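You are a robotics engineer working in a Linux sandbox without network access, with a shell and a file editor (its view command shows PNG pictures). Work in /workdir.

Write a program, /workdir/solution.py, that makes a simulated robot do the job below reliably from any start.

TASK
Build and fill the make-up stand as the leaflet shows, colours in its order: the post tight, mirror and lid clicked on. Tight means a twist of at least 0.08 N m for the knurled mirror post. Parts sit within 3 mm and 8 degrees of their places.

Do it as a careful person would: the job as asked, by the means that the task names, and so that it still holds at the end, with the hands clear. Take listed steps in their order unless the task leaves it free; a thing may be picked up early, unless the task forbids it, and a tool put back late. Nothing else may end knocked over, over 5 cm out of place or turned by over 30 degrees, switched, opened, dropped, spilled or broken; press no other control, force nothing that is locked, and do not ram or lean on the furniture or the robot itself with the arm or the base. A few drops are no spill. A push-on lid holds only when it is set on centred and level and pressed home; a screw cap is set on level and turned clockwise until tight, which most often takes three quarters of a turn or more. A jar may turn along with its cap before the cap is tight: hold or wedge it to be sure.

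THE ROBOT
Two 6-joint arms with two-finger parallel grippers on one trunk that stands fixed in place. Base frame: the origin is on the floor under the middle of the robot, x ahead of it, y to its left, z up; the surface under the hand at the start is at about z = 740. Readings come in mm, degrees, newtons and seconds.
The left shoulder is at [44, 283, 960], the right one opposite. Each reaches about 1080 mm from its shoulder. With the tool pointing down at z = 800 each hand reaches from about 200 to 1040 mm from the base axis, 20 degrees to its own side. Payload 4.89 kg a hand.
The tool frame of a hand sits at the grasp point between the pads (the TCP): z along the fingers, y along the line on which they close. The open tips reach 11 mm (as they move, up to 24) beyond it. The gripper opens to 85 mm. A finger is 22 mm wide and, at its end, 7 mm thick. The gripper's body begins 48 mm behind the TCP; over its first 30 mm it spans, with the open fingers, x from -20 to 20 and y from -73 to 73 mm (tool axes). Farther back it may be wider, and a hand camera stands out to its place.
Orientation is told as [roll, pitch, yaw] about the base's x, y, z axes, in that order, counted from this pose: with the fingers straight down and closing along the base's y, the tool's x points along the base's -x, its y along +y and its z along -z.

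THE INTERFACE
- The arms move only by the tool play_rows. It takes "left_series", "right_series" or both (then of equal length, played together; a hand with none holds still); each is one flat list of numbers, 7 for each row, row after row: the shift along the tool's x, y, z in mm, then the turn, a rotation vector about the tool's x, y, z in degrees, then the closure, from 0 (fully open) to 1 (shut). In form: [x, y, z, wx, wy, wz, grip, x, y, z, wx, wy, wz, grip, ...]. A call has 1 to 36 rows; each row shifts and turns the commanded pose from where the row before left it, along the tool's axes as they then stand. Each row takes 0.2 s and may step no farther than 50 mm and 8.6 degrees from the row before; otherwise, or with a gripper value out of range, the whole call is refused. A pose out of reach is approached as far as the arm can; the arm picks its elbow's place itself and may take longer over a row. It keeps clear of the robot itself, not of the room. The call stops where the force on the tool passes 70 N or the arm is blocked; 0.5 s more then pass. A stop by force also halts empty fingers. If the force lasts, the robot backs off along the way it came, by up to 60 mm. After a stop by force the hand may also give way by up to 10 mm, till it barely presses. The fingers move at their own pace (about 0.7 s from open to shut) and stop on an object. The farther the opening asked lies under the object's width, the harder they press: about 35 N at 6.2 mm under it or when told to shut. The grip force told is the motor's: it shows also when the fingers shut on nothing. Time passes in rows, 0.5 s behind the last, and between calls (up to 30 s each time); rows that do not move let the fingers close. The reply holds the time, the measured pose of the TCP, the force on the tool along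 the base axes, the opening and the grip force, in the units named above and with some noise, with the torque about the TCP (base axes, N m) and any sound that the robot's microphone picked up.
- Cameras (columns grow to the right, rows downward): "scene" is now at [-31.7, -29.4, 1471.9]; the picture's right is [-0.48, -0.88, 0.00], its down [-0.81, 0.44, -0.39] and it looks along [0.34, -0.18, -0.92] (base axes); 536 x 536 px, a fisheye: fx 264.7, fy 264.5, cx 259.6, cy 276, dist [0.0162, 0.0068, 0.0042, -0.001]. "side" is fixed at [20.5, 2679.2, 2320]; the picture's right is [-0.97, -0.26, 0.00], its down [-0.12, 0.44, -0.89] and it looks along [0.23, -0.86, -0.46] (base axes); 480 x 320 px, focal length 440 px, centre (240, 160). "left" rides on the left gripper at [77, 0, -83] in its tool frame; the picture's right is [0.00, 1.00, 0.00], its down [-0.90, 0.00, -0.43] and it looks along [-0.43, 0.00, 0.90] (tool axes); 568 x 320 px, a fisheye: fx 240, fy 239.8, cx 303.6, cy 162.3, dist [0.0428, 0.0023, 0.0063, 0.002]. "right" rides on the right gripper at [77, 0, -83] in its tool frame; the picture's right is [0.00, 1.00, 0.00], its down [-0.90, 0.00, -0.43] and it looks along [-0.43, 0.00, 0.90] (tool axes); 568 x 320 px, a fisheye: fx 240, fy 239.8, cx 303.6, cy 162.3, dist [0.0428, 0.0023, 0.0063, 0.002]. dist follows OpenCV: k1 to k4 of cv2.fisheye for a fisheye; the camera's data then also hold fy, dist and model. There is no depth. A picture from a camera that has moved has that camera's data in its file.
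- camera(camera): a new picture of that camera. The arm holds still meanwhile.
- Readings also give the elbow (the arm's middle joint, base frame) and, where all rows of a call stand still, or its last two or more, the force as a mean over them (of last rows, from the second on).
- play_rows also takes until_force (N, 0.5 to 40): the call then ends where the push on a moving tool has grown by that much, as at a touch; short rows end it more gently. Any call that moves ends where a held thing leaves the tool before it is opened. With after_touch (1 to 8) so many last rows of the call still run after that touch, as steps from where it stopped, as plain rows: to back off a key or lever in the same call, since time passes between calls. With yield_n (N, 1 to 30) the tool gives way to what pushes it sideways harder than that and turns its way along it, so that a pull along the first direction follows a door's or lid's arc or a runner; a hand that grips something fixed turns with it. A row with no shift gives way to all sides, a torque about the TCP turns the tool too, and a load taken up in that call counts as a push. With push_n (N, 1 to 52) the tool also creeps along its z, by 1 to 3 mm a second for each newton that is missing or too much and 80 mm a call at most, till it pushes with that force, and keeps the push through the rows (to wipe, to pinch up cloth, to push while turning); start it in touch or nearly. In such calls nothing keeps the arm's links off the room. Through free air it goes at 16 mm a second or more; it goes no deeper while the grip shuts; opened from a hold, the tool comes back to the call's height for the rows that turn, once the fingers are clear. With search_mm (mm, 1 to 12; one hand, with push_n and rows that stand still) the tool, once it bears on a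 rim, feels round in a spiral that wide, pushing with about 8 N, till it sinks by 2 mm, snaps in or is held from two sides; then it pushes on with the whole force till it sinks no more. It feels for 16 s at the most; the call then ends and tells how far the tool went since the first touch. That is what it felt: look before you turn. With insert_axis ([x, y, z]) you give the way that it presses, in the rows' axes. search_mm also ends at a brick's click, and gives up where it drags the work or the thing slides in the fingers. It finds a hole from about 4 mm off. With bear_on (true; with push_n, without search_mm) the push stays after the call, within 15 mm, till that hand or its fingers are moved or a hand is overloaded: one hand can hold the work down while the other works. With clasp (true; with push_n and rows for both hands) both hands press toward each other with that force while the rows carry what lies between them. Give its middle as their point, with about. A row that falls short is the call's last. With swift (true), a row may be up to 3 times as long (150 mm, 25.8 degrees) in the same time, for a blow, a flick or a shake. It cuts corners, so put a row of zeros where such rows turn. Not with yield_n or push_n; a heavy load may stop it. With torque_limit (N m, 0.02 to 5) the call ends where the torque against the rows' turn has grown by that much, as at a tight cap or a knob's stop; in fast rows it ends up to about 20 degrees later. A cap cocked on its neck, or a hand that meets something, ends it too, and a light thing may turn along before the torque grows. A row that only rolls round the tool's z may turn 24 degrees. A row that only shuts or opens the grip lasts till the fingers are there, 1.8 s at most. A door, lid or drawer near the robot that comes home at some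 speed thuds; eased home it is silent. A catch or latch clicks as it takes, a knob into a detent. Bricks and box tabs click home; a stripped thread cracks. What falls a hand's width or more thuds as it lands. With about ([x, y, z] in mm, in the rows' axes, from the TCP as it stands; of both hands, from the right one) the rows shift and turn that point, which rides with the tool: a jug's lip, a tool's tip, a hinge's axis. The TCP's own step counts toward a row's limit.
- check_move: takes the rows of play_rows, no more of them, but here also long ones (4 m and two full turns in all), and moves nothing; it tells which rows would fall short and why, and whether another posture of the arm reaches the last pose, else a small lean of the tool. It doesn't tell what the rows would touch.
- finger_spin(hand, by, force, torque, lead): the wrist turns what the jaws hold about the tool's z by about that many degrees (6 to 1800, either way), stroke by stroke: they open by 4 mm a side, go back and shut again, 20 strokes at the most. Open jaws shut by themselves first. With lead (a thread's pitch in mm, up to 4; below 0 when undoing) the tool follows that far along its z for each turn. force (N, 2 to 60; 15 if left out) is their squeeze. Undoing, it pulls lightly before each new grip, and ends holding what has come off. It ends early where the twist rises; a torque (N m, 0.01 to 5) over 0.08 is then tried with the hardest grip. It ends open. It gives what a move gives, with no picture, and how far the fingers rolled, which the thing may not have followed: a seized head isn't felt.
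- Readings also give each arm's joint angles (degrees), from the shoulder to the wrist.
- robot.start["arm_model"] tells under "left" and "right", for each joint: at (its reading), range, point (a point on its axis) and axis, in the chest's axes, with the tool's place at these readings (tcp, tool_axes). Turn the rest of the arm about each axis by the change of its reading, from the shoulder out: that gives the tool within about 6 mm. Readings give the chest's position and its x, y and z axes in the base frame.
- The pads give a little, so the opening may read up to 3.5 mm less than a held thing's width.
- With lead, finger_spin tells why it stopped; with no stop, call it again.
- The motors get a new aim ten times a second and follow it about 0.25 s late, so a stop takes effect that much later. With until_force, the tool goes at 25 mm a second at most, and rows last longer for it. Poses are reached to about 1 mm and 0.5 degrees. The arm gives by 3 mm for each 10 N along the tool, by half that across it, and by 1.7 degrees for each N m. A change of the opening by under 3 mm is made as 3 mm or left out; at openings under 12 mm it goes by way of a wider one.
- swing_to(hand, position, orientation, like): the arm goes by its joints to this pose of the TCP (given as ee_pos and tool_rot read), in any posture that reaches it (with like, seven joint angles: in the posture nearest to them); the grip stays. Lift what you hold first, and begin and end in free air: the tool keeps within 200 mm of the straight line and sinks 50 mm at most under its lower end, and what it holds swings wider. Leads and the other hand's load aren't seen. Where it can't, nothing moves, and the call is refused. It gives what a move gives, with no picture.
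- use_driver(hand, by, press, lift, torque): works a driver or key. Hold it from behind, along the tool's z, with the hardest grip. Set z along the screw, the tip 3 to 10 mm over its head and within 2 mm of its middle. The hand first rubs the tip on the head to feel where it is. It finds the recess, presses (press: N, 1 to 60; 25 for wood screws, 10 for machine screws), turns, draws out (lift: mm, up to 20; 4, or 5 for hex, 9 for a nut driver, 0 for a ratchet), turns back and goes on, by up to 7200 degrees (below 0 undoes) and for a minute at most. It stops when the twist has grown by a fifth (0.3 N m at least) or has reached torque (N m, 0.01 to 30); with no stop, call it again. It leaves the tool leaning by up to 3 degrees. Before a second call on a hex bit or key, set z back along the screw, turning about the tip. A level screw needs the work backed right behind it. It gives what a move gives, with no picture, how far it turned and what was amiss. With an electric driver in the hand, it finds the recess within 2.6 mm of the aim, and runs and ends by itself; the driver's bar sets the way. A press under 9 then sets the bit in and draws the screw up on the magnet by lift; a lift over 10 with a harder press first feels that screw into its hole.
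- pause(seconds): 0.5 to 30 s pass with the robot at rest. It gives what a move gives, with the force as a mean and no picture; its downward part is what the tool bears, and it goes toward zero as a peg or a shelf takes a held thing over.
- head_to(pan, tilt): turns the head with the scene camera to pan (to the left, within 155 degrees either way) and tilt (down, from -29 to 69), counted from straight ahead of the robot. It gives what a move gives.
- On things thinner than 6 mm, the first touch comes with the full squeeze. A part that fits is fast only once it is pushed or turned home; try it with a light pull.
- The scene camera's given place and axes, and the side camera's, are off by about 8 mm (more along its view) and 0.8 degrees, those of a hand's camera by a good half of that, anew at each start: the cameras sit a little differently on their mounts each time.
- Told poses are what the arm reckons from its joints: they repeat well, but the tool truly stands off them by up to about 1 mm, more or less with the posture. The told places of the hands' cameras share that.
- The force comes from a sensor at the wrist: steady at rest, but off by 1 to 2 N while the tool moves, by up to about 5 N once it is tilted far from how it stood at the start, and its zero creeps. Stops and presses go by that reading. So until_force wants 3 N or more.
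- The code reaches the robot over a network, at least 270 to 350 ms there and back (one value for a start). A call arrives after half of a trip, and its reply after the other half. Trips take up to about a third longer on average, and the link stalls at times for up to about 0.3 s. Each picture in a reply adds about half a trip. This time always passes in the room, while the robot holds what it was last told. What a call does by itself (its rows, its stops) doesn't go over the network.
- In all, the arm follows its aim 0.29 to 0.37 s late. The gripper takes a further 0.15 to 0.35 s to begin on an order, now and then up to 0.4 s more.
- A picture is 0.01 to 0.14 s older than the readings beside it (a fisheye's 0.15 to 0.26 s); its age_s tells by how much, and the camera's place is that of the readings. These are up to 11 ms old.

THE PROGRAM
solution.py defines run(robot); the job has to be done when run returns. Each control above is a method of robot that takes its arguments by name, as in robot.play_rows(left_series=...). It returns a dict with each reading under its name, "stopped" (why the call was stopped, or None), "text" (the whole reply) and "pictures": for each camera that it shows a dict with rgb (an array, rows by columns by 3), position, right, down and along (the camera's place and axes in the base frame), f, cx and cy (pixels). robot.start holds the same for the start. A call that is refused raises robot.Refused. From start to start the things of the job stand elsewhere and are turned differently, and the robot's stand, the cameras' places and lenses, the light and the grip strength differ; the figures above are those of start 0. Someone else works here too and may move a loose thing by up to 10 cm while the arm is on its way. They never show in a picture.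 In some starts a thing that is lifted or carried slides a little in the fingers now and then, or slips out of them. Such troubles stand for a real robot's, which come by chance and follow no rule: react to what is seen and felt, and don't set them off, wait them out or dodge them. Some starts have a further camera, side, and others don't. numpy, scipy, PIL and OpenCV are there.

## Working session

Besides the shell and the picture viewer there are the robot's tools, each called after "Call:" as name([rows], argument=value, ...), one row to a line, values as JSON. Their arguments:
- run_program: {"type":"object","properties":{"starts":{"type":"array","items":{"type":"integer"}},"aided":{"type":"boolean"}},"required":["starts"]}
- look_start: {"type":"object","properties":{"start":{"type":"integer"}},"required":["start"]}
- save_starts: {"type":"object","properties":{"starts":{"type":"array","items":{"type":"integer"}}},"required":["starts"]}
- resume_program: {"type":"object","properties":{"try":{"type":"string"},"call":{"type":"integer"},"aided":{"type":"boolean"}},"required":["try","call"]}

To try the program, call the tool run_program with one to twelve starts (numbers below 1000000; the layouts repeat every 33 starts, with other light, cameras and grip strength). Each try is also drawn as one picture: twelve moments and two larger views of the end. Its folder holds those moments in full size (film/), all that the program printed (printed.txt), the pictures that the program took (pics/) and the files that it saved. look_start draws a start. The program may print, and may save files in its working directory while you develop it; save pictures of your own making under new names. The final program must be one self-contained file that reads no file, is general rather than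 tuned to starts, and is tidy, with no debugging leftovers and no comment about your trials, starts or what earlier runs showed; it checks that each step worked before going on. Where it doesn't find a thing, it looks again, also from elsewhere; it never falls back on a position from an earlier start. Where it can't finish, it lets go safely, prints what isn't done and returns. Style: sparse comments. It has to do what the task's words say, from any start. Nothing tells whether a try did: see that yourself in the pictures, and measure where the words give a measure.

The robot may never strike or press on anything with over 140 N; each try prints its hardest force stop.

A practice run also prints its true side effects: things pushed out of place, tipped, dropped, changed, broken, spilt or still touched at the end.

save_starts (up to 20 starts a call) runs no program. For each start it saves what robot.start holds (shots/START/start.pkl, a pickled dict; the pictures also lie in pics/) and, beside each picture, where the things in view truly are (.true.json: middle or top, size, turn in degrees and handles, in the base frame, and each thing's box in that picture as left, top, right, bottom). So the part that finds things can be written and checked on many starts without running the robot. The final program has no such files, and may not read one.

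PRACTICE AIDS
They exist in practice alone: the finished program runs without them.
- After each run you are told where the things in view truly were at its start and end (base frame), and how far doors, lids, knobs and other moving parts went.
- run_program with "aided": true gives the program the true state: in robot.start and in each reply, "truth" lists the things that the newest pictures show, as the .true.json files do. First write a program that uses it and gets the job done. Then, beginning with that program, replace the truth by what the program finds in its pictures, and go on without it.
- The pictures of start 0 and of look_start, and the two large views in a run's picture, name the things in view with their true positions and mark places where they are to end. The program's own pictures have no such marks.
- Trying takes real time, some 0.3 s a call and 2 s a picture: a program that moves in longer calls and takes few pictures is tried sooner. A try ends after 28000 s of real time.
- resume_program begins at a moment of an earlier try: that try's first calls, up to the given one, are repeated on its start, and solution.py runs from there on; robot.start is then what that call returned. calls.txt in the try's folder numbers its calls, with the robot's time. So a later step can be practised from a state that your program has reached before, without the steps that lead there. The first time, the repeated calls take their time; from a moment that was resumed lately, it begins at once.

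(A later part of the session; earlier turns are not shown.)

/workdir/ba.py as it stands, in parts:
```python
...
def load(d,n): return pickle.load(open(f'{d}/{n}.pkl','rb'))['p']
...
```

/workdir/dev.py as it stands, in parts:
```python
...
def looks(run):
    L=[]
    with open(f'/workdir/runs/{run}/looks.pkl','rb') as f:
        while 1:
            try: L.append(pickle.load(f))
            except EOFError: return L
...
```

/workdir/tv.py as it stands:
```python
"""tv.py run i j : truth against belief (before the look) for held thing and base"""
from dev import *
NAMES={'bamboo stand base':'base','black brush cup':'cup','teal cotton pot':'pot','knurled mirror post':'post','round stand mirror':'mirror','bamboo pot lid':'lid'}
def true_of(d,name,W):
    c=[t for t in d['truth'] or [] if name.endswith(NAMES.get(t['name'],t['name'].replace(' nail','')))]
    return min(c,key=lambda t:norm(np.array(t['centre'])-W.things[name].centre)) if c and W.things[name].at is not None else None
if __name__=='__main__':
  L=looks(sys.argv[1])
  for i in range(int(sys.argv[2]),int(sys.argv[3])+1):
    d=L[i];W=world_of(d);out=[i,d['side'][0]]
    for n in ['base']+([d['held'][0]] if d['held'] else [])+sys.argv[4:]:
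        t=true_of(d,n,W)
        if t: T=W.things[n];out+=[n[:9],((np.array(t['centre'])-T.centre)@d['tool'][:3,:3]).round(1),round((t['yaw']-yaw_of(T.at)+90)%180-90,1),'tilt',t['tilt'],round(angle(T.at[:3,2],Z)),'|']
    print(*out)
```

Call:
run_program(starts=[165,167,168,171,172,175,178,181,182,183], aided=true)

```text
start 165: the program ran to its end; ended at 1923 s after 629 calls; force stops 0; side effects: none; picture: runs/028_start165/film.png
truly, at the start (base frame, mm): bamboo stand base middle [867.0, -53.0, 755.0], turned -141.0 degrees; long divider middle [971.0, 280.0, 763.0], turned -66.0 degrees; short divider middle [914.0, 298.0, 763.0], turned -66.0 degrees; short divider middle [873.0, 280.0, 763.0], turned -66.0 degrees; short divider middle [833.0, 262.0, 763.0], turned -66.0 degrees; black brush cup middle [658.0, 57.0, 783.0], turned 36.0 degrees; teal cotton pot middle [941.0, -292.0, 768.0], turned 58.0 degrees; red lipstick middle [705.0, -544.0, 776.0], turned -131.0 degrees; red nail polish middle [661.0, -153.0, 776.0], turned 49.0 degrees; orange lipstick middle [746.0, -319.0, 776.0], turned 25.0 degrees; orange nail polish middle [694.0, -375.0, 776.0], turned -120.0 degrees; pink lipstick middle [965.0, -365.0, 776.0], turned -14.0 degrees; pink nail polish middle [662.0, -302.0, 776.0], turned -86.0 degrees; purple lipstick middle [694.0, -471.0, 776.0], turned -140.0 degrees; purple nail polish middle [657.0, -213.0, 776.0], turned 22.0 degrees; knurled mirror post middle [732.0, 172.0, 751.0], turned 101.0 degrees
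truly, at the end (base frame, mm): bamboo stand base middle [804.0, -64.0, 755.0], turned -155.0 degrees; long divider middle [791.0, -38.0, 769.0], turned 25.0 degrees; short divider middle [791.0, -38.0, 769.0], turned -65.0 degrees; short divider middle [824.0, -22.0, 769.0], turned -65.0 degrees; short divider middle [758.0, -53.0, 769.0], turned -65.0 degrees; black brush cup middle [918.0, -55.0, 796.0], turned 10.0 degrees; teal cotton pot middle [723.0, -146.0, 781.0], turned 66.0 degrees; red lipstick middle [832.0, 2.0, 790.0], turned -167.0 degrees; red nail polish middle [848.0, -31.0, 790.0], turned -14.0 degrees; orange lipstick middle [800.0, -14.0, 790.0], turned 3.0 degrees; orange nail polish middle [815.0, -47.0, 790.0], turned -177.0 degrees; pink lipstick middle [767.0, -29.0, 790.0], turned -22.0 degrees; pink nail polish middle [782.0, -61.0, 790.0], turned -112.0 degrees; purple lipstick middle [734.0, -45.0, 790.0], turned -150.0 degrees; purple nail polish middle [750.0, -77.0, 790.0], turned 12.0 degrees; knurled mirror post middle [825.0, -110.0, 791.0], turned 141.0 degrees

start 167: the program ran to its end; ended at 1964 s after 648 calls; force stops 0; side effects: none; picture: runs/028_start167/film.png
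truly, at the start (base frame, mm): bamboo stand base middle [836.0, -47.0, 755.0], turned 79.0 degrees; long divider middle [984.0, 230.0, 763.0], turned -101.0 degrees; short divider middle [947.0, 278.0, 763.0], turned -101.0 degrees; short divider middle [903.0, 286.0, 763.0], turned -101.0 degrees; short divider middle [861.0, 295.0, 763.0], turned -101.0 degrees; black brush cup middle [752.0, 204.0, 783.0], turned 98.0 degrees; teal cotton pot middle [994.0, -25.0, 768.0], turned -3.0 degrees; red lipstick middle [711.0, -420.0, 776.0], turned -68.0 degrees; red nail polish middle [812.0, -320.0, 776.0], turned 124.0 degrees; orange lipstick middle [850.0, -379.0, 776.0], turned -176.0 degrees; orange nail polish middle [877.0, -499.0, 776.0], turned -47.0 degrees; pink lipstick middle [792.0, -247.0, 776.0], turned 51.0 degrees; pink nail polish middle [698.0, -88.0, 776.0], turned -26.0 degrees; purple lipstick middle [741.0, -351.0, 776.0], turned -160.0 degrees; purple nail polish middle [721.0, -295.0, 776.0], turned -13.0 degrees; knurled mirror post middle [655.0, 167.0, 751.0], turned -141.0 degrees
truly, at the end (base frame, mm): bamboo stand base middle [787.0, -19.0, 755.0], turned 94.0 degrees; short divider middle [817.0, -17.0, 769.0], turned -176.0 degrees; short divider middle [815.0, 19.0, 769.0], turned -176.0 degrees; black brush cup middle [755.0, -129.0, 796.0], turned 79.0 degrees; teal cotton pot middle [740.0, 86.0, 781.0], turned -70.0 degrees; red nail polish middle [803.0, -73.0, 790.0], turned 150.0 degrees; orange nail polish middle [801.0, -36.0, 790.0], turned 119.0 degrees; pink nail polish middle [797.0, 0.0, 790.0], turned -145.0 degrees; purple nail polish middle [795.0, 35.0, 790.0], turned -121.0 degrees; knurled mirror post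 middle [738.0, -23.0, 791.0], turned -164.0 degrees; round stand mirror middle [738.0, -23.0, 868.0], turned -86.0 degrees; bamboo pot lid middle [740.0, 86.0, 816.0], turned -25.0 degrees

start 168: the program ran to its end; ended at 2745 s after 945 calls; force stops 0; side effects: none; picture: runs/028_start168/film.png
truly, at the start (base frame, mm): bamboo stand base middle [813.0, 169.0, 755.0], turned -178.0 degrees; long divider middle [1003.0, 386.0, 763.0], turned -76.0 degrees; short divider middle [950.0, 414.0, 763.0], turned -76.0 degrees; short divider middle [906.0, 403.0, 763.0], turned -76.0 degrees; short divider middle [864.0, 393.0, 763.0], turned -76.0 degrees; black brush cup middle [649.0, 351.0, 783.0], turned -174.0 degrees; teal cotton pot middle [1044.0, -193.0, 768.0], turned 66.0 degrees; red lipstick middle [922.0, -312.0, 776.0], turned 131.0 degrees; red nail polish middle [808.0, -171.0, 776.0], turned -54.0 degrees; orange lipstick middle [733.0, 30.0, 776.0], turned 60.0 degrees; orange nail polish middle [790.0, -264.0, 776.0], turned 11.0 degrees; pink lipstick middle [851.0, -410.0, 776.0], turned -62.0 degrees; pink nail polish middle [682.0, -274.0, 776.0], turned 65.0 degrees; purple lipstick middle [671.0, -57.0, 776.0], turned 176.0 degrees; purple nail polish middle [886.0, -128.0, 776.0], turned 56.0 degrees; knurled mirror post middle [612.0, 84.0, 751.0], turned 146.0 degrees
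truly, at the end (base frame, mm): bamboo stand base middle [814.0, 175.0, 755.0], turned -178.0 degrees; long divider middle [813.0, 205.0, 769.0], turned 2.0 degrees; short divider middle [813.0, 204.0, 769.0], turned -88.0 degrees; short divider middle [849.0, 206.0, 769.0], turned -88.0 degrees; short divider middle [777.0, 203.0, 769.0], turned -88.0 degrees; black brush cup middle [923.0, 138.0, 796.0], turned 158.0 degrees; teal cotton pot middle [707.0, 132.0, 781.0], turned 78.0 degrees; red lipstick middle [866.0, 224.0, 790.0], turned 80.0 degrees; red nail polish middle [867.0, 189.0, 790.0], turned -80.0 degrees; orange lipstick middle [830.0, 222.0, 790.0], turned 31.0 degrees; orange nail polish middle [830.0, 188.0, 790.0], turned 2.0 degrees; pink lipstick middle [794.0, 221.0, 790.0], turned -7.0 degrees; pink nail polish middle [795.0, 186.0, 790.0], turned 56.0 degrees; purple lipstick middle [758.0, 221.0, 790.0], turned -107.0 degrees; purple nail polish middle [759.0, 185.0, 790.0], turned 35.0 degrees; knurled mirror post middle [815.0, 125.0, 791.0], turned 141.0 degrees

start 171: the program ran to its end; ended at 1798 s after 593 calls; force stops 0; side effects: none; picture: runs/028_start171/film.png
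truly, at the start (base frame, mm): bamboo stand base middle [917.0, 49.0, 755.0], turned -19.0 degrees; long divider middle [967.0, 333.0, 763.0], turned -94.0 degrees; short divider middle [925.0, 376.0, 763.0], turned -94.0 degrees; short divider middle [880.0, 379.0, 763.0], turned -94.0 degrees; short divider middle [837.0, 382.0, 763.0], turned -94.0 degrees; black brush cup middle [739.0, 472.0, 783.0], turned -52.0 degrees; teal cotton pot middle [885.0, -276.0, 768.0], turned -177.0 degrees; red lipstick middle [716.0, -132.0, 776.0], turned -158.0 degrees; red nail polish middle [777.0, -357.0, 776.0], turned -145.0 degrees; orange lipstick middle [873.0, -99.0, 776.0], turned 109.0 degrees; orange nail polish middle [947.0, -294.0, 776.0], turned 26.0 degrees; pink lipstick middle [894.0, -431.0, 776.0], turned 39.0 degrees; pink nail polish middle [820.0, -116.0, 776.0], turned 26.0 degrees; purple lipstick middle [1040.0, -246.0, 776.0], turned -154.0 degrees; purple nail polish middle [808.0, -438.0, 776.0], turned -143.0 degrees; knurled mirror post middle [736.0, 216.0, 751.0], turned -93.0 degrees
truly, at the end (base frame, mm): bamboo stand base middle [804.0, 33.0, 755.0], turned -18.0 degrees; long divider middle [795.0, 4.0, 769.0], turned 162.0 degrees; short divider middle [795.0, 5.0, 769.0], turned -108.0 degrees; short divider middle [761.0, 16.0, 769.0], turned -108.0 degrees; short divider middle [829.0, -7.0, 769.0], turned -108.0 degrees; black brush cup middle [714.0, 105.0, 796.0], turned -63.0 degrees; teal cotton pot middle [919.0, 36.0, 781.0], turned -113.0 degrees; red lipstick middle [738.0, 3.0, 790.0], turned -134.0 degrees; red nail polish middle [748.0, 39.0, 790.0], turned -109.0 degrees; orange lipstick middle [772.0, -8.0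, 790.0], turned 123.0 degrees; orange nail polish middle [783.0, 26.0, 790.0], turned 66.0 degrees; pink lipstick middle [806.0, -18.0, 790.0], turned 71.0 degrees; pink nail polish middle [818.0, 15.0, 790.0], turned 88.0 degrees; purple lipstick middle [841.0, -31.0, 790.0], turned -33.0 degrees; purple nail polish middle [854.0, 4.0, 790.0], turned 0.0 degrees; knurled mirror post middle [820.0, 80.0, 791.0], turned -158.0 degrees

start 172: the program ran to its end; ended at 2093 s after 725 calls; force stops 0; side effects: none; picture: runs/028_start172/film.png
truly, at the start (base frame, mm): bamboo stand base middle [939.0, -90.0, 755.0], turned -104.0 degrees; long divider middle [936.0, 247.0, 763.0], turned -72.0 degrees; short divider middle [881.0, 271.0, 763.0], turned -72.0 degrees; short divider middle [838.0, 257.0, 763.0], turned -72.0 degrees; short divider middle [798.0, 243.0, 763.0], turned -72.0 degrees; black brush cup middle [774.0, -24.0, 783.0], turned -135.0 degrees; teal cotton pot middle [706.0, -332.0, 768.0], turned -102.0 degrees; red lipstick middle [823.0, -501.0, 776.0], turned 146.0 degrees; red nail polish middle [929.0, -306.0, 776.0], turned -95.0 degrees; orange lipstick middle [801.0, -228.0, 776.0], turned -109.0 degrees; orange nail polish middle [709.0, -179.0, 776.0], turned 59.0 degrees; pink lipstick middle [665.0, -262.0, 776.0], turned -45.0 degrees; pink nail polish middle [766.0, -149.0, 776.0], turned 117.0 degrees; purple lipstick middle [725.0, -542.0, 776.0], turned 27.0 degrees; purple nail polish middle [674.0, -504.0, 776.0], turned -35.0 degrees; knurled mirror post middle [604.0, -180.0, 751.0], turned -147.0 degrees
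truly, at the end (base frame, mm): bamboo stand base middle [810.0, -50.0, 755.0], turned -60.0 degrees; long divider middle [784.0, -64.0, 769.0], turned -60.0 degrees; short divider middle [785.0, -64.0, 769.0], turned 30.0 degrees; short divider middle [767.0, -33.0, 769.0], turned 30.0 degrees; short divider middle [802.0, -95.0, 769.0], turned 30.0 degrees; black brush cup middle [791.0, 64.0, 796.0], turned -140.0 degrees; teal cotton pot middle [898.0, -124.0, 781.0], turned -121.0 degrees; red lipstick middle [742.0, -26.0, 790.0], turned -174.0 degrees; red nail polish middle [774.0, -9.0, 790.0], turned -53.0 degrees; orange lipstick middle [760.0, -58.0, 790.0], turned -115.0 degrees; orange nail polish middle [792.0, -40.0, 790.0], turned 74.0 degrees; pink lipstick middle [777.0, -89.0, 790.0], turned -64.0 degrees; pink nail polish middle [809.0, -72.0, 790.0], turned 133.0 degrees; purple lipstick middle [796.0, -119.0, 790.0], turned 41.0 degrees; purple nail polish middle [828.0, -103.0, 790.0], turned 77.0 degrees; knurled mirror post middle [854.0, -25.0, 791.0], turned 152.0 degrees

start 175: the program ran to its end; ended at 2234 s after 765 calls; force stops 0; side effects: none; picture: runs/028_start175/film.png
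truly, at the start (base frame, mm): bamboo stand base middle [813.0, -48.0, 755.0], turned -91.0 degrees; long divider middle [965.0, 202.0, 763.0], turned -101.0 degrees; short divider middle [928.0, 250.0, 763.0], turned -101.0 degrees; short divider middle [884.0, 259.0, 763.0], turned -101.0 degrees; short divider middle [842.0, 267.0, 763.0], turned -101.0 degrees; black brush cup middle [642.0, 189.0, 783.0], turned -167.0 degrees; teal cotton pot middle [667.0, -48.0, 768.0], turned -171.0 degrees; red lipstick middle [657.0, -298.0, 776.0], turned 46.0 degrees; red nail polish middle [821.0, -396.0, 776.0], turned 143.0 degrees; orange lipstick middle [775.0, -265.0, 776.0], turned -94.0 degrees; orange nail polish middle [848.0, -282.0, 776.0], turned 106.0 degrees; pink lipstick middle [694.0, -236.0, 776.0], turned -19.0 degrees; pink nail polish middle [932.0, 63.0, 776.0], turned -169.0 degrees; purple lipstick middle [1059.0, -326.0, 776.0], turned 27.0 degrees; purple nail polish middle [607.0, -272.0, 776.0], turned 77.0 degrees; knurled mirror post middle [650.0, 81.0, 752.0], turned 162.0 degrees
truly, at the end (base frame, mm): bamboo stand base middle [795.0, -50.0, 755.0], turned -91.0 degrees; long divider middle [765.0, -50.0, 769.0], turned -91.0 degrees; short divider middle [765.0, -50.0, 769.0], turned 179.0 degrees; short divider middle [766.0, -14.0, 769.0], turned 179.0 degrees; short divider middle [765.0, -86.0, 769.0], turned 179.0 degrees; black brush cup middle [836.0, 57.0, 796.0], turned 151.0 degrees; teal cotton pot middle [833.0, -159.0, 781.0], turned -167.0 degrees; red lipstick middle [747.0, 3.0, 790.0], turned 52.0 degrees; red nail polish middle [784.0, 4.0, 790.0], turned 146.0 degrees; orange lipstick middle [748.0, -32.0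, 790.0], turned -136.0 degrees; orange nail polish middle [783.0, -32.0, 790.0], turned 101.0 degrees; pink lipstick middle [747.0, -68.0, 790.0], turned -62.0 degrees; pink nail polish middle [783.0, -69.0, 790.0], turned -160.0 degrees; purple lipstick middle [747.0, -105.0, 790.0], turned 95.0 degrees; purple nail polish middle [783.0, -105.0, 790.0], turned 128.0 degrees; knurled mirror post middle [845.0, -51.0, 791.0], turned 16.0 degrees

start 178: the program ran to its end; ended at 2561 s after 908 calls; force stops 0; side effects: none; picture: runs/028_start178/film.png
truly, at the start (base frame, mm): bamboo stand base middle [889.0, -16.0, 755.0], turned -40.0 degrees; long divider middle [1000.0, 236.0, 763.0], turned -103.0 degrees; short divider middle [965.0, 285.0, 763.0], turned -103.0 degrees; short divider middle [921.0, 295.0, 763.0], turned -103.0 degrees; short divider middle [879.0, 304.0, 763.0], turned -103.0 degrees; black brush cup middle [677.0, 100.0, 783.0], turned -112.0 degrees; teal cotton pot middle [701.0, -230.0, 768.0], turned -175.0 degrees; red lipstick middle [627.0, -245.0, 776.0], turned 98.0 degrees; red nail polish middle [644.0, -162.0, 776.0], turned 41.0 degrees; orange lipstick middle [772.0, -210.0, 776.0], turned 133.0 degrees; orange nail polish middle [648.0, -381.0, 776.0], turned -131.0 degrees; pink lipstick middle [719.0, -300.0, 776.0], turned -5.0 degrees; pink nail polish middle [666.0, -304.0, 776.0], turned 129.0 degrees; purple lipstick middle [840.0, -233.0, 776.0], turned 167.0 degrees; purple nail polish middle [865.0, -455.0, 776.0], turned 29.0 degrees; knurled mirror post middle [709.0, 237.0, 751.0], turned -94.0 degrees
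truly, at the end (base frame, mm): bamboo stand base middle [804.0, -50.0, 755.0], turned -69.0 degrees; long divider middle [776.0, -61.0, 769.0], turned -70.0 degrees; short divider middle [776.0, -61.0, 769.0], turned -159.0 degrees; short divider middle [763.0, -27.0, 769.0], turned -159.0 degrees; short divider middle [788.0, -94.0, 769.0], turned -160.0 degrees; black brush cup middle [803.0, 65.0, 796.0], turned 65.0 degrees; teal cotton pot middle [879.0, -136.0, 781.0], turned -155.0 degrees; red lipstick middle [740.0, -17.0, 790.0], turned 106.0 degrees; red nail polish middle [774.0, -5.0, 790.0], turned 57.0 degrees; orange lipstick middle [753.0, -50.0, 790.0], turned 106.0 degrees; orange nail polish middle [787.0, -37.0, 790.0], turned -97.0 degrees; pink lipstick middle [765.0, -84.0, 790.0], turned -34.0 degrees; pink nail polish middle [798.0, -71.0, 790.0], turned 158.0 degrees; purple lipstick middle [778.0, -117.0, 790.0], turned 140.0 degrees; round stand mirror middle [851.0, -32.0, 868.0], turned -70.0 degrees; bamboo pot lid middle [879.0, -136.0, 816.0], turned 40.0 degrees

start 181: the program ran to its end; ended at 1847 s after 624 calls; force stops 0; side effects: none; picture: runs/028_start181/film.png
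truly, at the start (base frame, mm): bamboo stand base middle [773.0, -109.0, 755.0], turned -95.0 degrees; long divider middle [967.0, 166.0, 763.0], turned -103.0 degrees; short divider middle [932.0, 215.0, 763.0], turned -103.0 degrees; short divider middle [888.0, 224.0, 763.0], turned -103.0 degrees; short divider middle [846.0, 234.0, 763.0], turned -103.0 degrees; black brush cup middle [662.0, 174.0, 783.0], turned -172.0 degrees; teal cotton pot middle [909.0, -167.0, 768.0], turned -116.0 degrees; red lipstick middle [620.0, -433.0, 776.0], turned 0.0 degrees; red nail polish middle [911.0, -63.0, 776.0], turned 136.0 degrees; orange lipstick middle [810.0, -320.0, 776.0], turned 143.0 degrees; orange nail polish middle [590.0, -357.0, 776.0], turned -61.0 degrees; pink lipstick middle [858.0, -391.0, 776.0], turned -36.0 degrees; pink nail polish middle [620.0, -277.0, 776.0], turned -68.0 degrees; purple lipstick middle [942.0, -403.0, 776.0], turned 63.0 degrees; purple nail polish middle [865.0, -324.0, 776.0], turned -180.0 degrees; knurled mirror post middle [709.0, 80.0, 752.0], turned 5.0 degrees
truly, at the end (base frame, mm): bamboo stand base middle [769.0, -112.0, 755.0], turned -96.0 degrees; long divider middle [740.0, -109.0, 769.0], turned -96.0 degrees; short divider middle [740.0, -109.0, 769.0], turned 174.0 degrees; short divider middle [743.0, -74.0, 769.0], turned 174.0 degrees; short divider middle [736.0, -145.0, 769.0], turned 174.0 degrees; black brush cup middle [820.0, -9.0, 796.0], turned 159.0 degrees; teal cotton pot middle [798.0, -223.0, 781.0], turned -106.0 degrees; red lipstick middle [727.0, -54.0, 790.0], turned 12.0 degrees; red nail polish middle [763.0, -57.0, 790.0], turned 142.0 degrees; orange lipstick middle [724.0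, -89.0, 790.0], turned 101.0 degrees; orange nail polish middle [759.0, -93.0, 790.0], turned -54.0 degrees; pink lipstick middle [720.0, -126.0, 790.0], turned 10.0 degrees; pink nail polish middle [756.0, -128.0, 790.0], turned -74.0 degrees; purple lipstick middle [717.0, -161.0, 790.0], turned 17.0 degrees; purple nail polish middle [752.0, -165.0, 790.0], turned -138.0 degrees; knurled mirror post middle [819.0, -117.0, 791.0], turned -128.0 degrees

start 182: the program ran to its end; ended at 1944 s after 693 calls; force stops 0; side effects: none; picture: runs/028_start182/film.png
truly, at the start (base frame, mm): bamboo stand base middle [859.0, 135.0, 755.0], turned -91.0 degrees; long divider middle [955.0, 385.0, 763.0], turned -90.0 degrees; short divider middle [910.0, 425.0, 763.0], turned -90.0 degrees; short divider middle [865.0, 425.0, 763.0], turned -90.0 degrees; short divider middle [822.0, 425.0, 763.0], turned -90.0 degrees; black brush cup middle [668.0, 205.0, 783.0], turned 116.0 degrees; teal cotton pot middle [984.0, 48.0, 768.0], turned 13.0 degrees; red lipstick middle [712.0, -350.0, 776.0], turned 30.0 degrees; red nail polish middle [737.0, 177.0, 776.0], turned -33.0 degrees; orange lipstick middle [705.0, 10.0, 776.0], turned -99.0 degrees; orange nail polish middle [1039.0, -138.0, 776.0], turned 147.0 degrees; pink lipstick middle [976.0, -287.0, 776.0], turned -70.0 degrees; pink nail polish middle [915.0, -79.0, 776.0], turned -75.0 degrees; purple lipstick middle [710.0, -173.0, 776.0], turned 106.0 degrees; purple nail polish middle [785.0, -158.0, 776.0], turned -84.0 degrees; knurled mirror post middle [865.0, 563.0, 751.0], turned 153.0 degrees
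truly, at the end (base frame, mm): bamboo stand base middle [856.0, 131.0, 755.0], turned -91.0 degrees; long divider middle [826.0, 132.0, 769.0], turned -91.0 degrees; short divider middle [826.0, 132.0, 769.0], turned 179.0 degrees; short divider middle [827.0, 167.0, 769.0], turned 179.0 degrees; short divider middle [825.0, 96.0, 769.0], turned 179.0 degrees; black brush cup middle [898.0, 238.0, 796.0], turned 79.0 degrees; teal cotton pot middle [893.0, 22.0, 781.0], turned 90.0 degrees; red lipstick middle [809.0, 185.0, 790.0], turned 63.0 degrees; red nail polish middle [844.0, 185.0, 790.0], turned -27.0 degrees; orange lipstick middle [809.0, 150.0, 790.0], turned -124.0 degrees; orange nail polish middle [843.0, 149.0, 790.0], turned 164.0 degrees; pink lipstick middle [809.0, 113.0, 790.0], turned -30.0 degrees; pink nail polish middle [843.0, 112.0, 790.0], turned -41.0 degrees; purple lipstick middle [806.0, 78.0, 790.0], turned 100.0 degrees; purple nail polish middle [843.0, 76.0, 790.0], turned -20.0 degrees; knurled mirror post middle [906.0, 130.0, 791.0], turned 116.0 degrees

start 183: the program ran to its end; ended at 2121 s after 702 calls; force stops 0; side effects: none; picture: runs/028_start183/film.png
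truly, at the start (base frame, mm): bamboo stand base middle [834.0, 75.0, 755.0], turned 83.0 degrees; long divider middle [949.0, 366.0, 763.0], turned -99.0 degrees; short divider middle [911.0, 413.0, 763.0], turned -99.0 degrees; short divider middle [866.0, 420.0, 763.0], turned -99.0 degrees; short divider middle [824.0, 426.0, 763.0], turned -99.0 degrees; black brush cup middle [715.0, 348.0, 783.0], turned 110.0 degrees; teal cotton pot middle [627.0, 5.0, 768.0], turned -86.0 degrees; red lipstick middle [755.0, -300.0, 776.0], turned 72.0 degrees; red nail polish middle [797.0, -145.0, 776.0], turned -137.0 degrees; orange lipstick middle [872.0, -179.0, 776.0], turned 100.0 degrees; orange nail polish middle [649.0, -358.0, 776.0], turned -8.0 degrees; pink lipstick middle [757.0, -349.0, 776.0], turned -76.0 degrees; pink nail polish middle [698.0, 229.0, 776.0], turned 132.0 degrees; purple lipstick middle [897.0, -289.0, 776.0], turned 15.0 degrees; purple nail polish middle [669.0, -78.0, 776.0], turned 179.0 degrees; knurled mirror post middle [621.0, 215.0, 751.0], turned 142.0 degrees
truly, at the end (base frame, mm): bamboo stand base middle [825.0, 69.0, 755.0], turned 83.0 degrees; long divider middle [855.0, 65.0, 769.0], turned -97.0 degrees; short divider middle [855.0, 65.0, 769.0], turned 173.0 degrees; short divider middle [851.0, 30.0, 769.0], turned 173.0 degrees; short divider middle [860.0, 101.0, 769.0], turned 172.0 degrees; black brush cup middle [772.0, -33.0, 796.0], turned 150.0 degrees; teal cotton pot middle [799.0, 181.0, 781.0], turned -122.0 degrees; red lipstick middle [866.0, 9.0, 790.0], turned -175.0 degrees; red nail polish middle [830.0, 14.0, 790.0], turned -142.0 degrees; orange lipstick middle [871.0, 44.0, 790.0],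 turned 172.0 degrees; orange nail polish middle [835.0, 50.0, 790.0], turned 147.0 degrees; pink lipstick middle [875.0, 80.0, 790.0], turned 96.0 degrees; pink nail polish middle [841.0, 87.0, 790.0], turned -27.0 degrees; purple lipstick middle [879.0, 115.0, 790.0], turned 103.0 degrees; purple nail polish middle [845.0, 122.0, 790.0], turned 76.0 degrees; knurled mirror post middle [776.0, 75.0, 791.0], turned 93.0 degrees
```

```bash
cd /workdir; cat fin.py | head -40; python fin.py 028 2>&1 | cut -c1-220; for d in runs/028_*; do echo $d $(cat $d/printed.txt | head -3); grep -h "TROUBLE\|^drag\|knocked\|^handover" $d/log.txt | cut -c1-90 | sed 's/^/    /'; done
```

```text
"""fin.py runs : final true offsets (aided runs) and those seen"""
from tv import *
import re
for run in sys.argv[1:]:
  for dn in sorted(glob.glob(f'runs/{run}*')):
    lines=[l for l in open(dn+'/log.txt') if l.startswith('  seated')][-17:]
    seen={re.match(r'  seated ([a-z ]+) ',l)[1]:np.array(re.search(r'\[(.*)\]',l)[1].split(),float) for l in lines}
    print(dn[5:],' '.join(f"{n.split()[0][:3]}{v[:2].round(1)}" for n,v in seen.items() if 'lips' in n),'worst other',max((round(norm(v[:2]),1),n) for n,v in seen.items() if 'lips' not in n))
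028_start165 red[0.3 0.2] ora[-0.6  0.2] pin[-0.4 -0.2] pur[0.2 0.6] worst other (0.8, 'lid')
028_start167 red[0.5 0.4] ora[-0.4  0.1] pin[-0.1  0.4] pur[0.5 0.1] worst other (1.3, 'pot')
028_start168 red[-0.1  0.4] ora[-0.3  0.8] pin[0.  0.7] pur[0.7 0.8] worst other (1.3, 'pot')
028_start171 red[ 0.8 -0.3] ora[ 0.2 -0.1] pin[-0. -0.] pur[ 0.9 -1. ] worst other (2.0, 'purple polish')
028_start172 red[0.2 0.7] ora[ 0.3 -0.4] pin[-0.4 -0.6] pur[-0.5  0.8] worst other (1.5, 'purple polish')
028_start175 red[ 0.9 -0.3] ora[-0.5  0.9] pin[-0.1  0.4] pur[1.1 0.5] worst other (1.5, 'purple polish')
028_start178 red[1.  0.8] ora[-0.8  0.5] pin[ 0.2 -0.4] pur[-0.7 -0. ] worst other (1.4, 'purple polish')
028_start181 red[0.7 0.6] ora[-0.8  0.4] pin[-0.1  0.1] pur[0.2 0.7] worst other (1.0, 'cup')
028_start182 red[0.8 0.9] ora[-0.9  0.5] pin[0.5 1.4] pur[-0.4 -0.7] worst other (1.5, 'purple polish')
028_start183 red[-0.5 -0.1] ora[-1.1 -0.5] pin[-0.4  0.3] pur[-1.7  0.7] worst other (2.5, 'pink polish')
runs/028_start165
    TROUBLE the red lipstick is not where it was
runs/028_start167
    TROUBLE the mirror does not click on
runs/028_start168
    TROUBLE the first short divider does not go in
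    TROUBLE the purple lipstick slipped out of the fingers
runs/028_start171
runs/028_start172
    TROUBLE the post slipped out of the fingers
    TROUBLE the post slipped out of the fingers
    TROUBLE the pot is not where it was
    TROUBLE the red lipstick is not where it was
runs/028_start175
    TROUBLE the first short divider does not go in
    TROUBLE the third short divider does not go in
    knocked post -0.2085982200156283
runs/028_start178
    TROUBLE the third short divider does not go in
    TROUBLE the post is not where it was
    TROUBLE the post slipped out of the fingers
    TROUBLE the mirror does not click on
    TROUBLE the cup slipped out of the fingers
runs/028_start181
runs/028_start182
    TROUBLE the third short divider does not go in
    TROUBLE the mirror does not click on
runs/028_start183
    TROUBLE the third short divider does not go in
    TROUBLE the cup is not where it was
    TROUBLE the cup slipped out of the fingers
    TROUBLE the red lipstick is not where it was
```

```bash
cd /workdir; cat /tmp/f.sh; for d in runs/021_*; do echo $d $(grep -h "TROUBLE" $d/log.txt | cut -c9-60 | tr '\n' ';'); done; grep -n "divider does not go in" runs/028_*/log.txt | cut -c1-100
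```

```text
f() { awk -v a=$2 -v n=$3 'NR>=a && !/^   rate|mouth|settle|resync/ {print; if(++c>=n) exit}' runs/${R:-022}_start$1/log.txt | sed "s/; the commanded pose.*//; s/\['stopped in row//; s/(.* hand): //; s/  */ /g" | cut -c1-135; echo; }
runs/021_start110
runs/021_start113 the red lipstick slipped out of the fingers;
runs/021_start114 the pot is not where it was;
runs/021_start116
runs/021_start117
runs/021_start118 the pot slipped out of the fingers;
runs/021_start119
runs/021_start120
runs/021_start121
runs/021_start122 the first short divider does not go in;the second short divider does not bear on the frame;the red lipstick is not where it was;
runs/021_start123 the first short divider does not go in;the left arm fell short;the pot slipped out of the fingers;the pink lipstick slipped out of the fingers;
runs/021_start124
runs/028_start168/log.txt:197:TROUBLE the first short divider does not go in
runs/028_start175/log.txt:141:TROUBLE the first short divider does not go in
runs/028_start175/log.txt:261:TROUBLE the third short divider does not go in
runs/028_start178/log.txt:218:TROUBLE the third short divider does not go in
runs/028_start182/log.txt:178:TROUBLE the third short divider does not go in
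runs/028_start183/log.txt:182:TROUBLE the third short divider does not go in
```

```bash
cd /workdir; . /tmp/f.sh; R=028; f 168 175 22; f 175 119 22; f 175 240 22; f 178 197 22; f 182 157 22; f 183 161 22
```

```text
 look 46 left 484.4 [797.8 202.3 879.5]
 look 47 left 490.1 [814.5 212.5 879.9]
 notch [0.63 0.55]
 seated long divider 0.63 0.66 [ 0.05 -0.05 -0.28] 0.3
pick first short divider left 3.7 tilt 0 yaw -76 [947.05 435.55 786.17]
 look 48 left 502.2 [947. 435.3 894.2]
 track rack 0.58 [-0.73 0.42 0. ]
 look 49 left 508.2 [946.7 435.2 820.6]
 track rack 0.6 [ 0.62 0.05 -0. ]
 gripped 4.0 [0.11 0.29 0.17] [ 0.1 -0.3 0.7]
place first short divider left 1.7 yaw -88 [808.83 197.98 754. ]
 look 50 left 527.6 [808.7 215.9 846.3]
 track base 0.74 [-0.11 -0.01 -0. ]
 look 51 left 531.6 [808.7 216.1 828.9]
 track base 0.68 [-0.21 -0.02 0. ]
 wiped (7, 7) [-0.16 -0.41 -0.57] [ 0.11 -0.2 0.3 ] [0.03 0.01 0.03]
 left 551.2 [816.1 216. 808.2] [-0.4 0. 0.8] 4.0 []
 lowered [-0.33 8.08 -0.2 ]
 lowered [ 0. 0. -0.1] [-4.4 0.8 16. ]
 wiped (-5, -5) [-0.29 0.66 4.64] [-2.12 0.01 10.1 ] [0.06 0.04 0.03]
 left 606.5 [808.5 217.8 807.7] [ 0.3 -0.5 1.5] 4.0 []
 lowered [ 1.73 0.55 -15.6 ]

locate rack 0.82 (array([871., 216., 750.]), 0)
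 elsewhere 0.49 0.49 [ 0.49 -0.08 -0. ]
 track rack 0.49 [ 0.49 -0.09 0. ]
 look 26 left 353.0 [901.5 270.4 821.3]
 track rack 0.58 [-0.1 -0.1 0. ]
 gripped 4.0 [-0.79 0.15 0.07] [-0.6 0.5 1.4]
place first short divider left 1.9 yaw -1 [783.75 -50.25 754. ]
 look 27 left 372.8 [802.5 -50.2 846. ]
 track base 0.64 [0.09 0.78 0. ]
 look 28 left 377.0 [802.7 -50.4 829. ]
 track base 0.65 [-0.14 -0.26 0. ]
 wiped (7, 7) [0.02 0.97 0.09] [-0.31 0.5 0.6 ] [ 0.06 -0.06 -0.01]
 left 396.7 [802.4 -58.2 808.2] [-0.4 0.2 0.5] 4.0 []
 lowered [-0.08 -7.42 -0.1 ]
 lowered [0. 0. 0.] [-2.8 1.5 14.2]
 wiped (-5, -5) [0.82 0.04 4.84] [-0.03 -0.95 10.1 ] [ 0.2 -0.1 -0.01]
 left 452.1 [801.2 -50.6 808. ] [-0.8 0.9 2. ] 4.0 []
 lowered [ 1.27 0.16 -15.9 ]
TROUBLE the first short divider does not go in
place first short divider left 0.8 yaw 0 [ 660. -160. 740.]
 look 29 left 464.8 [ 679.1 -160. 801.9]
 look 30 left 468.4 [ 679.2 -160.1 784.7]

 look 53 left 849.5 [808. 251.4 821.8]
locate rack 0.76 (array([872., 216., 749.]), 0)
 elsewhere 0.53 0.53 [ 0.2 0.02 -0. ]
 track rack 0.53 [ 0.2 0.01 -0. ]
 gripped 4.0 [-0.09 -0.01 -0.83] [-2.4 1.4 1.4]
place third short divider left 1.9 yaw -1 [776.74 -88.51 754. ]
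 look 54 left 871.2 [758.3 -88.3 846.7]
 track base 0.65 [0.36 0.82 0. ]
 look 55 left 875.5 [758.5 -87.6 829.5]
 track base 0.66 [ 0.32 -0.11 0. ]
 wiped (7, 7) [-0.46 0.58 0.1 ] [-1.71 0.78 1.1 ] [ 0.11 -0.24 -0.03]
 left 895.1 [758.7 -95.6 808.6] [-1.8 1.3 2.3] 4.0 []
 lowered [ 0.66 -7.63 0.4 ]
 lowered [0. 0. 0.7] [-5.6 3.6 15.8]
 wiped (-5, -5) [ 0.57 -0.05 4.94] [-0.88 0.9 9.6 ] [ 0.17 -0.07 -0.01]
 left 950.2 [757.9 -87.7 808.2] [-0.6 0.7 1.8] 4.0 []
 lowered [ 1.61 0.25 -15.9 ]
TROUBLE the third short divider does not go in
place third short divider left 0.8 yaw 0 [ 660. -160. 740.]
 look 56 left 962.4 [ 641.5 -160.3 801.7]
 look 57 left 966.3 [ 641.6 -160.1 785.4]
 left 971.5 [ 641.9 -160. 778.3] [-1.8 1.3 1.5] 4.0 []

 look 44 left 722.0 [824.8 289.5 820.3]
locate rack 0.36 (array([893., 296., 750.]), 0)
 elsewhere 0.52 0.22 [ 7.01 41.6 -0. ]
 track rack 0.52 [-0.11 -0.04 0. ]
 gripped 3.8 [-0.49 0.04 0.07] [ 0. -0.9 0.9]
place third short divider left 1.9 yaw 21 [794.56 -94.14 754. ]
 look 45 left 744.1 [778. -99.4 846.1]
 track base 0.62 [-0.79 1.85 0. ]
 look 46 left 748.4 [778.1 -98.8 828.4]
 track base 0.6 [-0.2 -0.02 0. ]
 wiped (7, 7) [0.54 1.01 0.2 ] [-0.27 -0.43 0.3 ] [-0.08 -0.05 -0.02]
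 left 767.6 [ 780.8 -107. 812. ] [-0.1 -1. 0.9] 3.8 []
 lowered [-0.26 -7.73 -3.9 ]
 lowered [ 0. 0. -0.6] [-4.2 -0.6 10.1]
 wiped (-5, -5) [0.12 0.54 2.64] [-0.34 -0.13 6.7 ] [-0.03 -0.13 0.02]
 left 822.9 [ 776.1 -100. 806.4] [-0.5 -0.3 2.5] 3.8 []
 lowered [ 1.66 0.49 -13.7 ]
TROUBLE the third short divider does not go in
place third short divider left 0.9 yaw 0 [660. -80. 740.]
 look 47 left 835.2 [642. -80.7 802.9]
 look 48 left 839.1 [642.4 -80.2 785.6]
 left 845.1 [641.8 -81. 779.4] [-0.1 -0.2 1.2] 3.8 []

 look 39 left 581.6 [823. 442.1 821.1]
locate rack 0.87 (array([892., 384., 749.]), 0)
 elsewhere 0.46 0.46 [ 0.32 0.38 -0. ]
 track rack 0.46 [ 0.32 0.38 -0. ]
 gripped 3.9 [-0.45 -0.42 0.07] [-0.4 1.1 1. ]
place third short divider left 1.9 yaw -1 [829.45 98.01 754. ]
 look 40 left 605.0 [848.6 98.1 845.9]
 track base 0.66 [-0.26 -0.03 0. ]
 look 41 left 609.2 [848.2 98.8 829.6]
 track base 0.65 [0.23 0.03 0. ]
 wiped (7, 7) [1.21 0.07 5.8 ] [-0.58 1.52 10.49] [0.2 0.21 0. ]
 left 628.2 [848.8 90.6 816.9] [0.3 1.2 0.9] 3.9 []
 lowered [-0.99 -7.68 -8.8 ]
 lowered [ 0. 0. -1.9] [0.3 0.6 1.8]
 wiped (-5, -5) [0.88 0.04 3.84] [-0.66 -0.04 6.8 ] [ 0.17 -0.05 -0. ]
 left 682.7 [846.8 98.4 808.9] [0.3 1.1 2.1] 3.9 []
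 lowered [ 1.07 0.1 -14.9 ]
TROUBLE the third short divider does not go in
place third short divider left 0.8 yaw 0 [740. -80. 740.]
 look 42 left 694.8 [759.6 -78.9 803.4]
 look 43 left 698.6 [759.5 -79. 786.9]
 left 703.8 [758.7 -79.2 778.9] [0.3 1.2 1.5] 3.9 []

 look 39 left 602.1 [827.1 445.4 820.7]
locate rack 0.83 (array([886., 376., 749.]), 0)
 elsewhere 0.47 0.47 [ 0.11 0.4 -0. ]
 track rack 0.47 [ 0.11 0.42 -0. ]
 gripped 4.0 [-0.05 -0.09 0.47] [-0.6 -0.6 1. ]
place third short divider left 1.8 yaw -7 [864.63 105.34 754. ]
 look 40 left 626.2 [882.3 103.4 845. ]
 track base 0.58 [-0.01 -0.28 0. ]
 look 41 left 630.6 [882.1 102.5 828.5]
 track base 0.57 [ 0.05 -0.09 0. ]
 wiped (7, 7) [ 0.25 0.03 -0.91] [ 0.09 -0.69 0.5 ] [-0.09 0.02 0. ]
 left 650.7 [881.5 94.3 807.6] [ 0.2 -0.9 1. ] 4.0 []
 lowered [-0.03 -8.03 0.1 ]
 lowered [0. 0. 0.2] [-2.7 0.2 14.4]
 wiped (-5, -5) [ 0.78 -0. 4.84] [ 1.39 -0.97 9.49] [-0.12 0.06 0.07]
 left 706.1 [881.2 102.5 807.3] [-0.7 -1. 1.7] 4.0 []
 lowered [ 1.29 0.07 -15.8 ]
TROUBLE the third short divider does not go in
place third short divider left 0.8 yaw 0 [680. 120. 740.]
 look 42 left 718.9 [698.2 119.7 801.2]
 look 43 left 722.9 [698.3 119.8 783.9]
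 left 727.9 [698.2 118.7 777.4] [-1. -0.9 1.4] 4.0 []
```

```bash
cd /workdir; cat tv.py; cat dv.py | head -50; cat x_div.py | head -50; python - <<'E'
import pickle
f=open('runs/028_start175/looks.pkl','rb')
L=[]
for i in range(30): L.append(pickle.load(f))
print(L[28]['truth'][:4])
E
```

```text
"""tv.py run i j : truth against belief (before the look) for held thing and base"""
from dev import *
NAMES={'bamboo stand base':'base','black brush cup':'cup','teal cotton pot':'pot','knurled mirror post':'post','round stand mirror':'mirror','bamboo pot lid':'lid'}
def true_of(d,name,W):
    c=[t for t in d['truth'] or [] if name.endswith(NAMES.get(t['name'],t['name'].replace(' nail','')))]
    return min(c,key=lambda t:norm(np.array(t['centre'])-W.things[name].centre)) if c and W.things[name].at is not None else None
if __name__=='__main__':
  L=looks(sys.argv[1])
  for i in range(int(sys.argv[2]),int(sys.argv[3])+1):
    d=L[i];W=world_of(d);out=[i,d['side'][0]]
    for n in ['base']+([d['held'][0]] if d['held'] else [])+sys.argv[4:]:
        t=true_of(d,n,W)
        if t: T=W.things[n];out+=[n[:9],((np.array(t['centre'])-T.centre)@d['tool'][:3,:3]).round(1),round((t['yaw']-yaw_of(T.at)+90)%180-90,1),'tilt',t['tilt'],round(angle(T.at[:3,2],Z)),'|']
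    print(*out)
"""dv.py runs : each divider insertion with its true errors"""
from tv import *
import re
for run in sys.argv[1:]:
  for dn in sorted(glob.glob(f'runs/{run}*')):
    L=looks(dn[5:]);lines=open(dn+'/log.txt').read().split('\n');cur=None
    for k,l in enumerate(lines):
        if l.startswith('place'): cur=l if 'divider' in l and l.rstrip().endswith('754.  ]') or 'divider' in l and '754' in l[-10:] else None
        if l.startswith('  look'): i=int(l.split()[1])
        if cur and l.startswith('  lowered'):
            d=L[i];W=world_of(d);n=d['held'][0];T=W.things[n];v=view_of(d);v.hand.at=d['tool']
            W.carrier={W.things[a]:W.things[b] for a,b in d['carriers'].items()}
            W.refine(W.base,[v]);T.taken_from=d['held'][1]
            t,b=true_of(d,n,W),true_of(d,'base',W);A=d['tool'][:3,:3]
            e=(np.array(t['centre'])-T.centre)@A;eb=(np.array(b['centre'])-W.base.centre)@A
            g=(inv(d['tool'])@T.at)[:3,3]
            print(dn[5:],i,n[:6],'x',round(g[0]),'tilt',round(angle(A[:,2],-Z)),'rel',(e-eb).round(1),'yaw',round((t['yaw']-yaw_of(T.at)-b['yaw']+yaw_of(W.base.at)+90)%180-90,1),'piv',t['tilt'],l[9:],'MISS' if 'TROUBLE' in ''.join(lines[k:k+4]) else '');cur=None


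def run(robot):
    job = Job(robot); world = job.world
    job.take_stock(); job.persist(job.arrange, lambda: job.arranged)
    rng = np.random.default_rng(int(robot.start["left_ee_pos"][0]))
    parts = list(job.seats); out = []
    for thing, trials in zip(parts, (4, 5, 5, 5)):
        seat = job.seats[thing]
        for k in range(trials):
            try:
                arm = job.holder()
                if not arm:
                    if thing.at is None: print(''.join(out), 'dropped'); return
                    way = plan(job.arms, thing, thing.at, seat.at, 35)
                    if not way: job.prepare(thing); continue
                    job.pick(thing, way); arm = way.arm
                turn = job.hover(arm, seat, 35)
                e = rng.uniform(-1, 1, 3) * (1.5, 1, 0.5)
                slide, piv = (rng.uniform(0, 3), rng.uniform(-3, 3)) if k % 2 else (0, 0)
                true = arm.grasp
                arm.grasp = true @ pose(12 * Z) @ pose(slide * Z, rot(piv * Y)) @ pose(-12 * Z)
                try:
                    job.slot_in(arm, seat.at @ turn @ standing(*e, 0), seat.entry > FRAME_DEPTH); res = "ok"
                except Trouble as t:
                    res = str(t)
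                log("TRIAL", thing.name, res, e, round(slide, 1), round(piv, 1), arm.grasp[0, 3].round())
                out.append("+" if res == "ok" else "-")
                if arm.held:
                    arm.grasp = true
                    arm.go(shifted(arm.aim, 8 * Z), step=2); arm.back_off(30)
            except Trouble as t:
                log("TROUBLE", t); job.withdraw()
        job.misses = 0
        for _ in range(6):
            if thing in job.undone() and thing.at is not None:
                try: job.advance(thing)
                except Trouble as t: log("TROUBLE", t); job.withdraw()
        if thing in job.undone(): break
    print("".join(out)); job.leave()
[{'name': 'bamboo stand base', 'centre': [813.0, -51.0, 755.0], 'size': [280.0, 150.0, 30.0], 'yaw': -91.0, 'tilt': 0, 'foot_top_z': [740.0, 770.0]}, {'name': 'long divider', 'centre': [783.0, -51.0, 769.0], 'size': [145.0, 4.0, 30.0], 'yaw': -91.0, 'tilt': 0, 'foot_top_z': [754.0, 784.0]}, {'name': 'short divider', 'centre': [783.0, -50.0, 806.0], 'size': [73.0, 4.0, 30.0], 'yaw': 179.0, 'tilt': 0, 'foot_top_z': [791.0, 821.0]}, {'name': 'short divider', 'centre': [853.0, 260.0, 763.0], 'size': [73.0, 4.0, 30.0], 'yaw': -101.0, 'tilt': 0, 'foot_top_z': [748.0, 778.0]}]
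```

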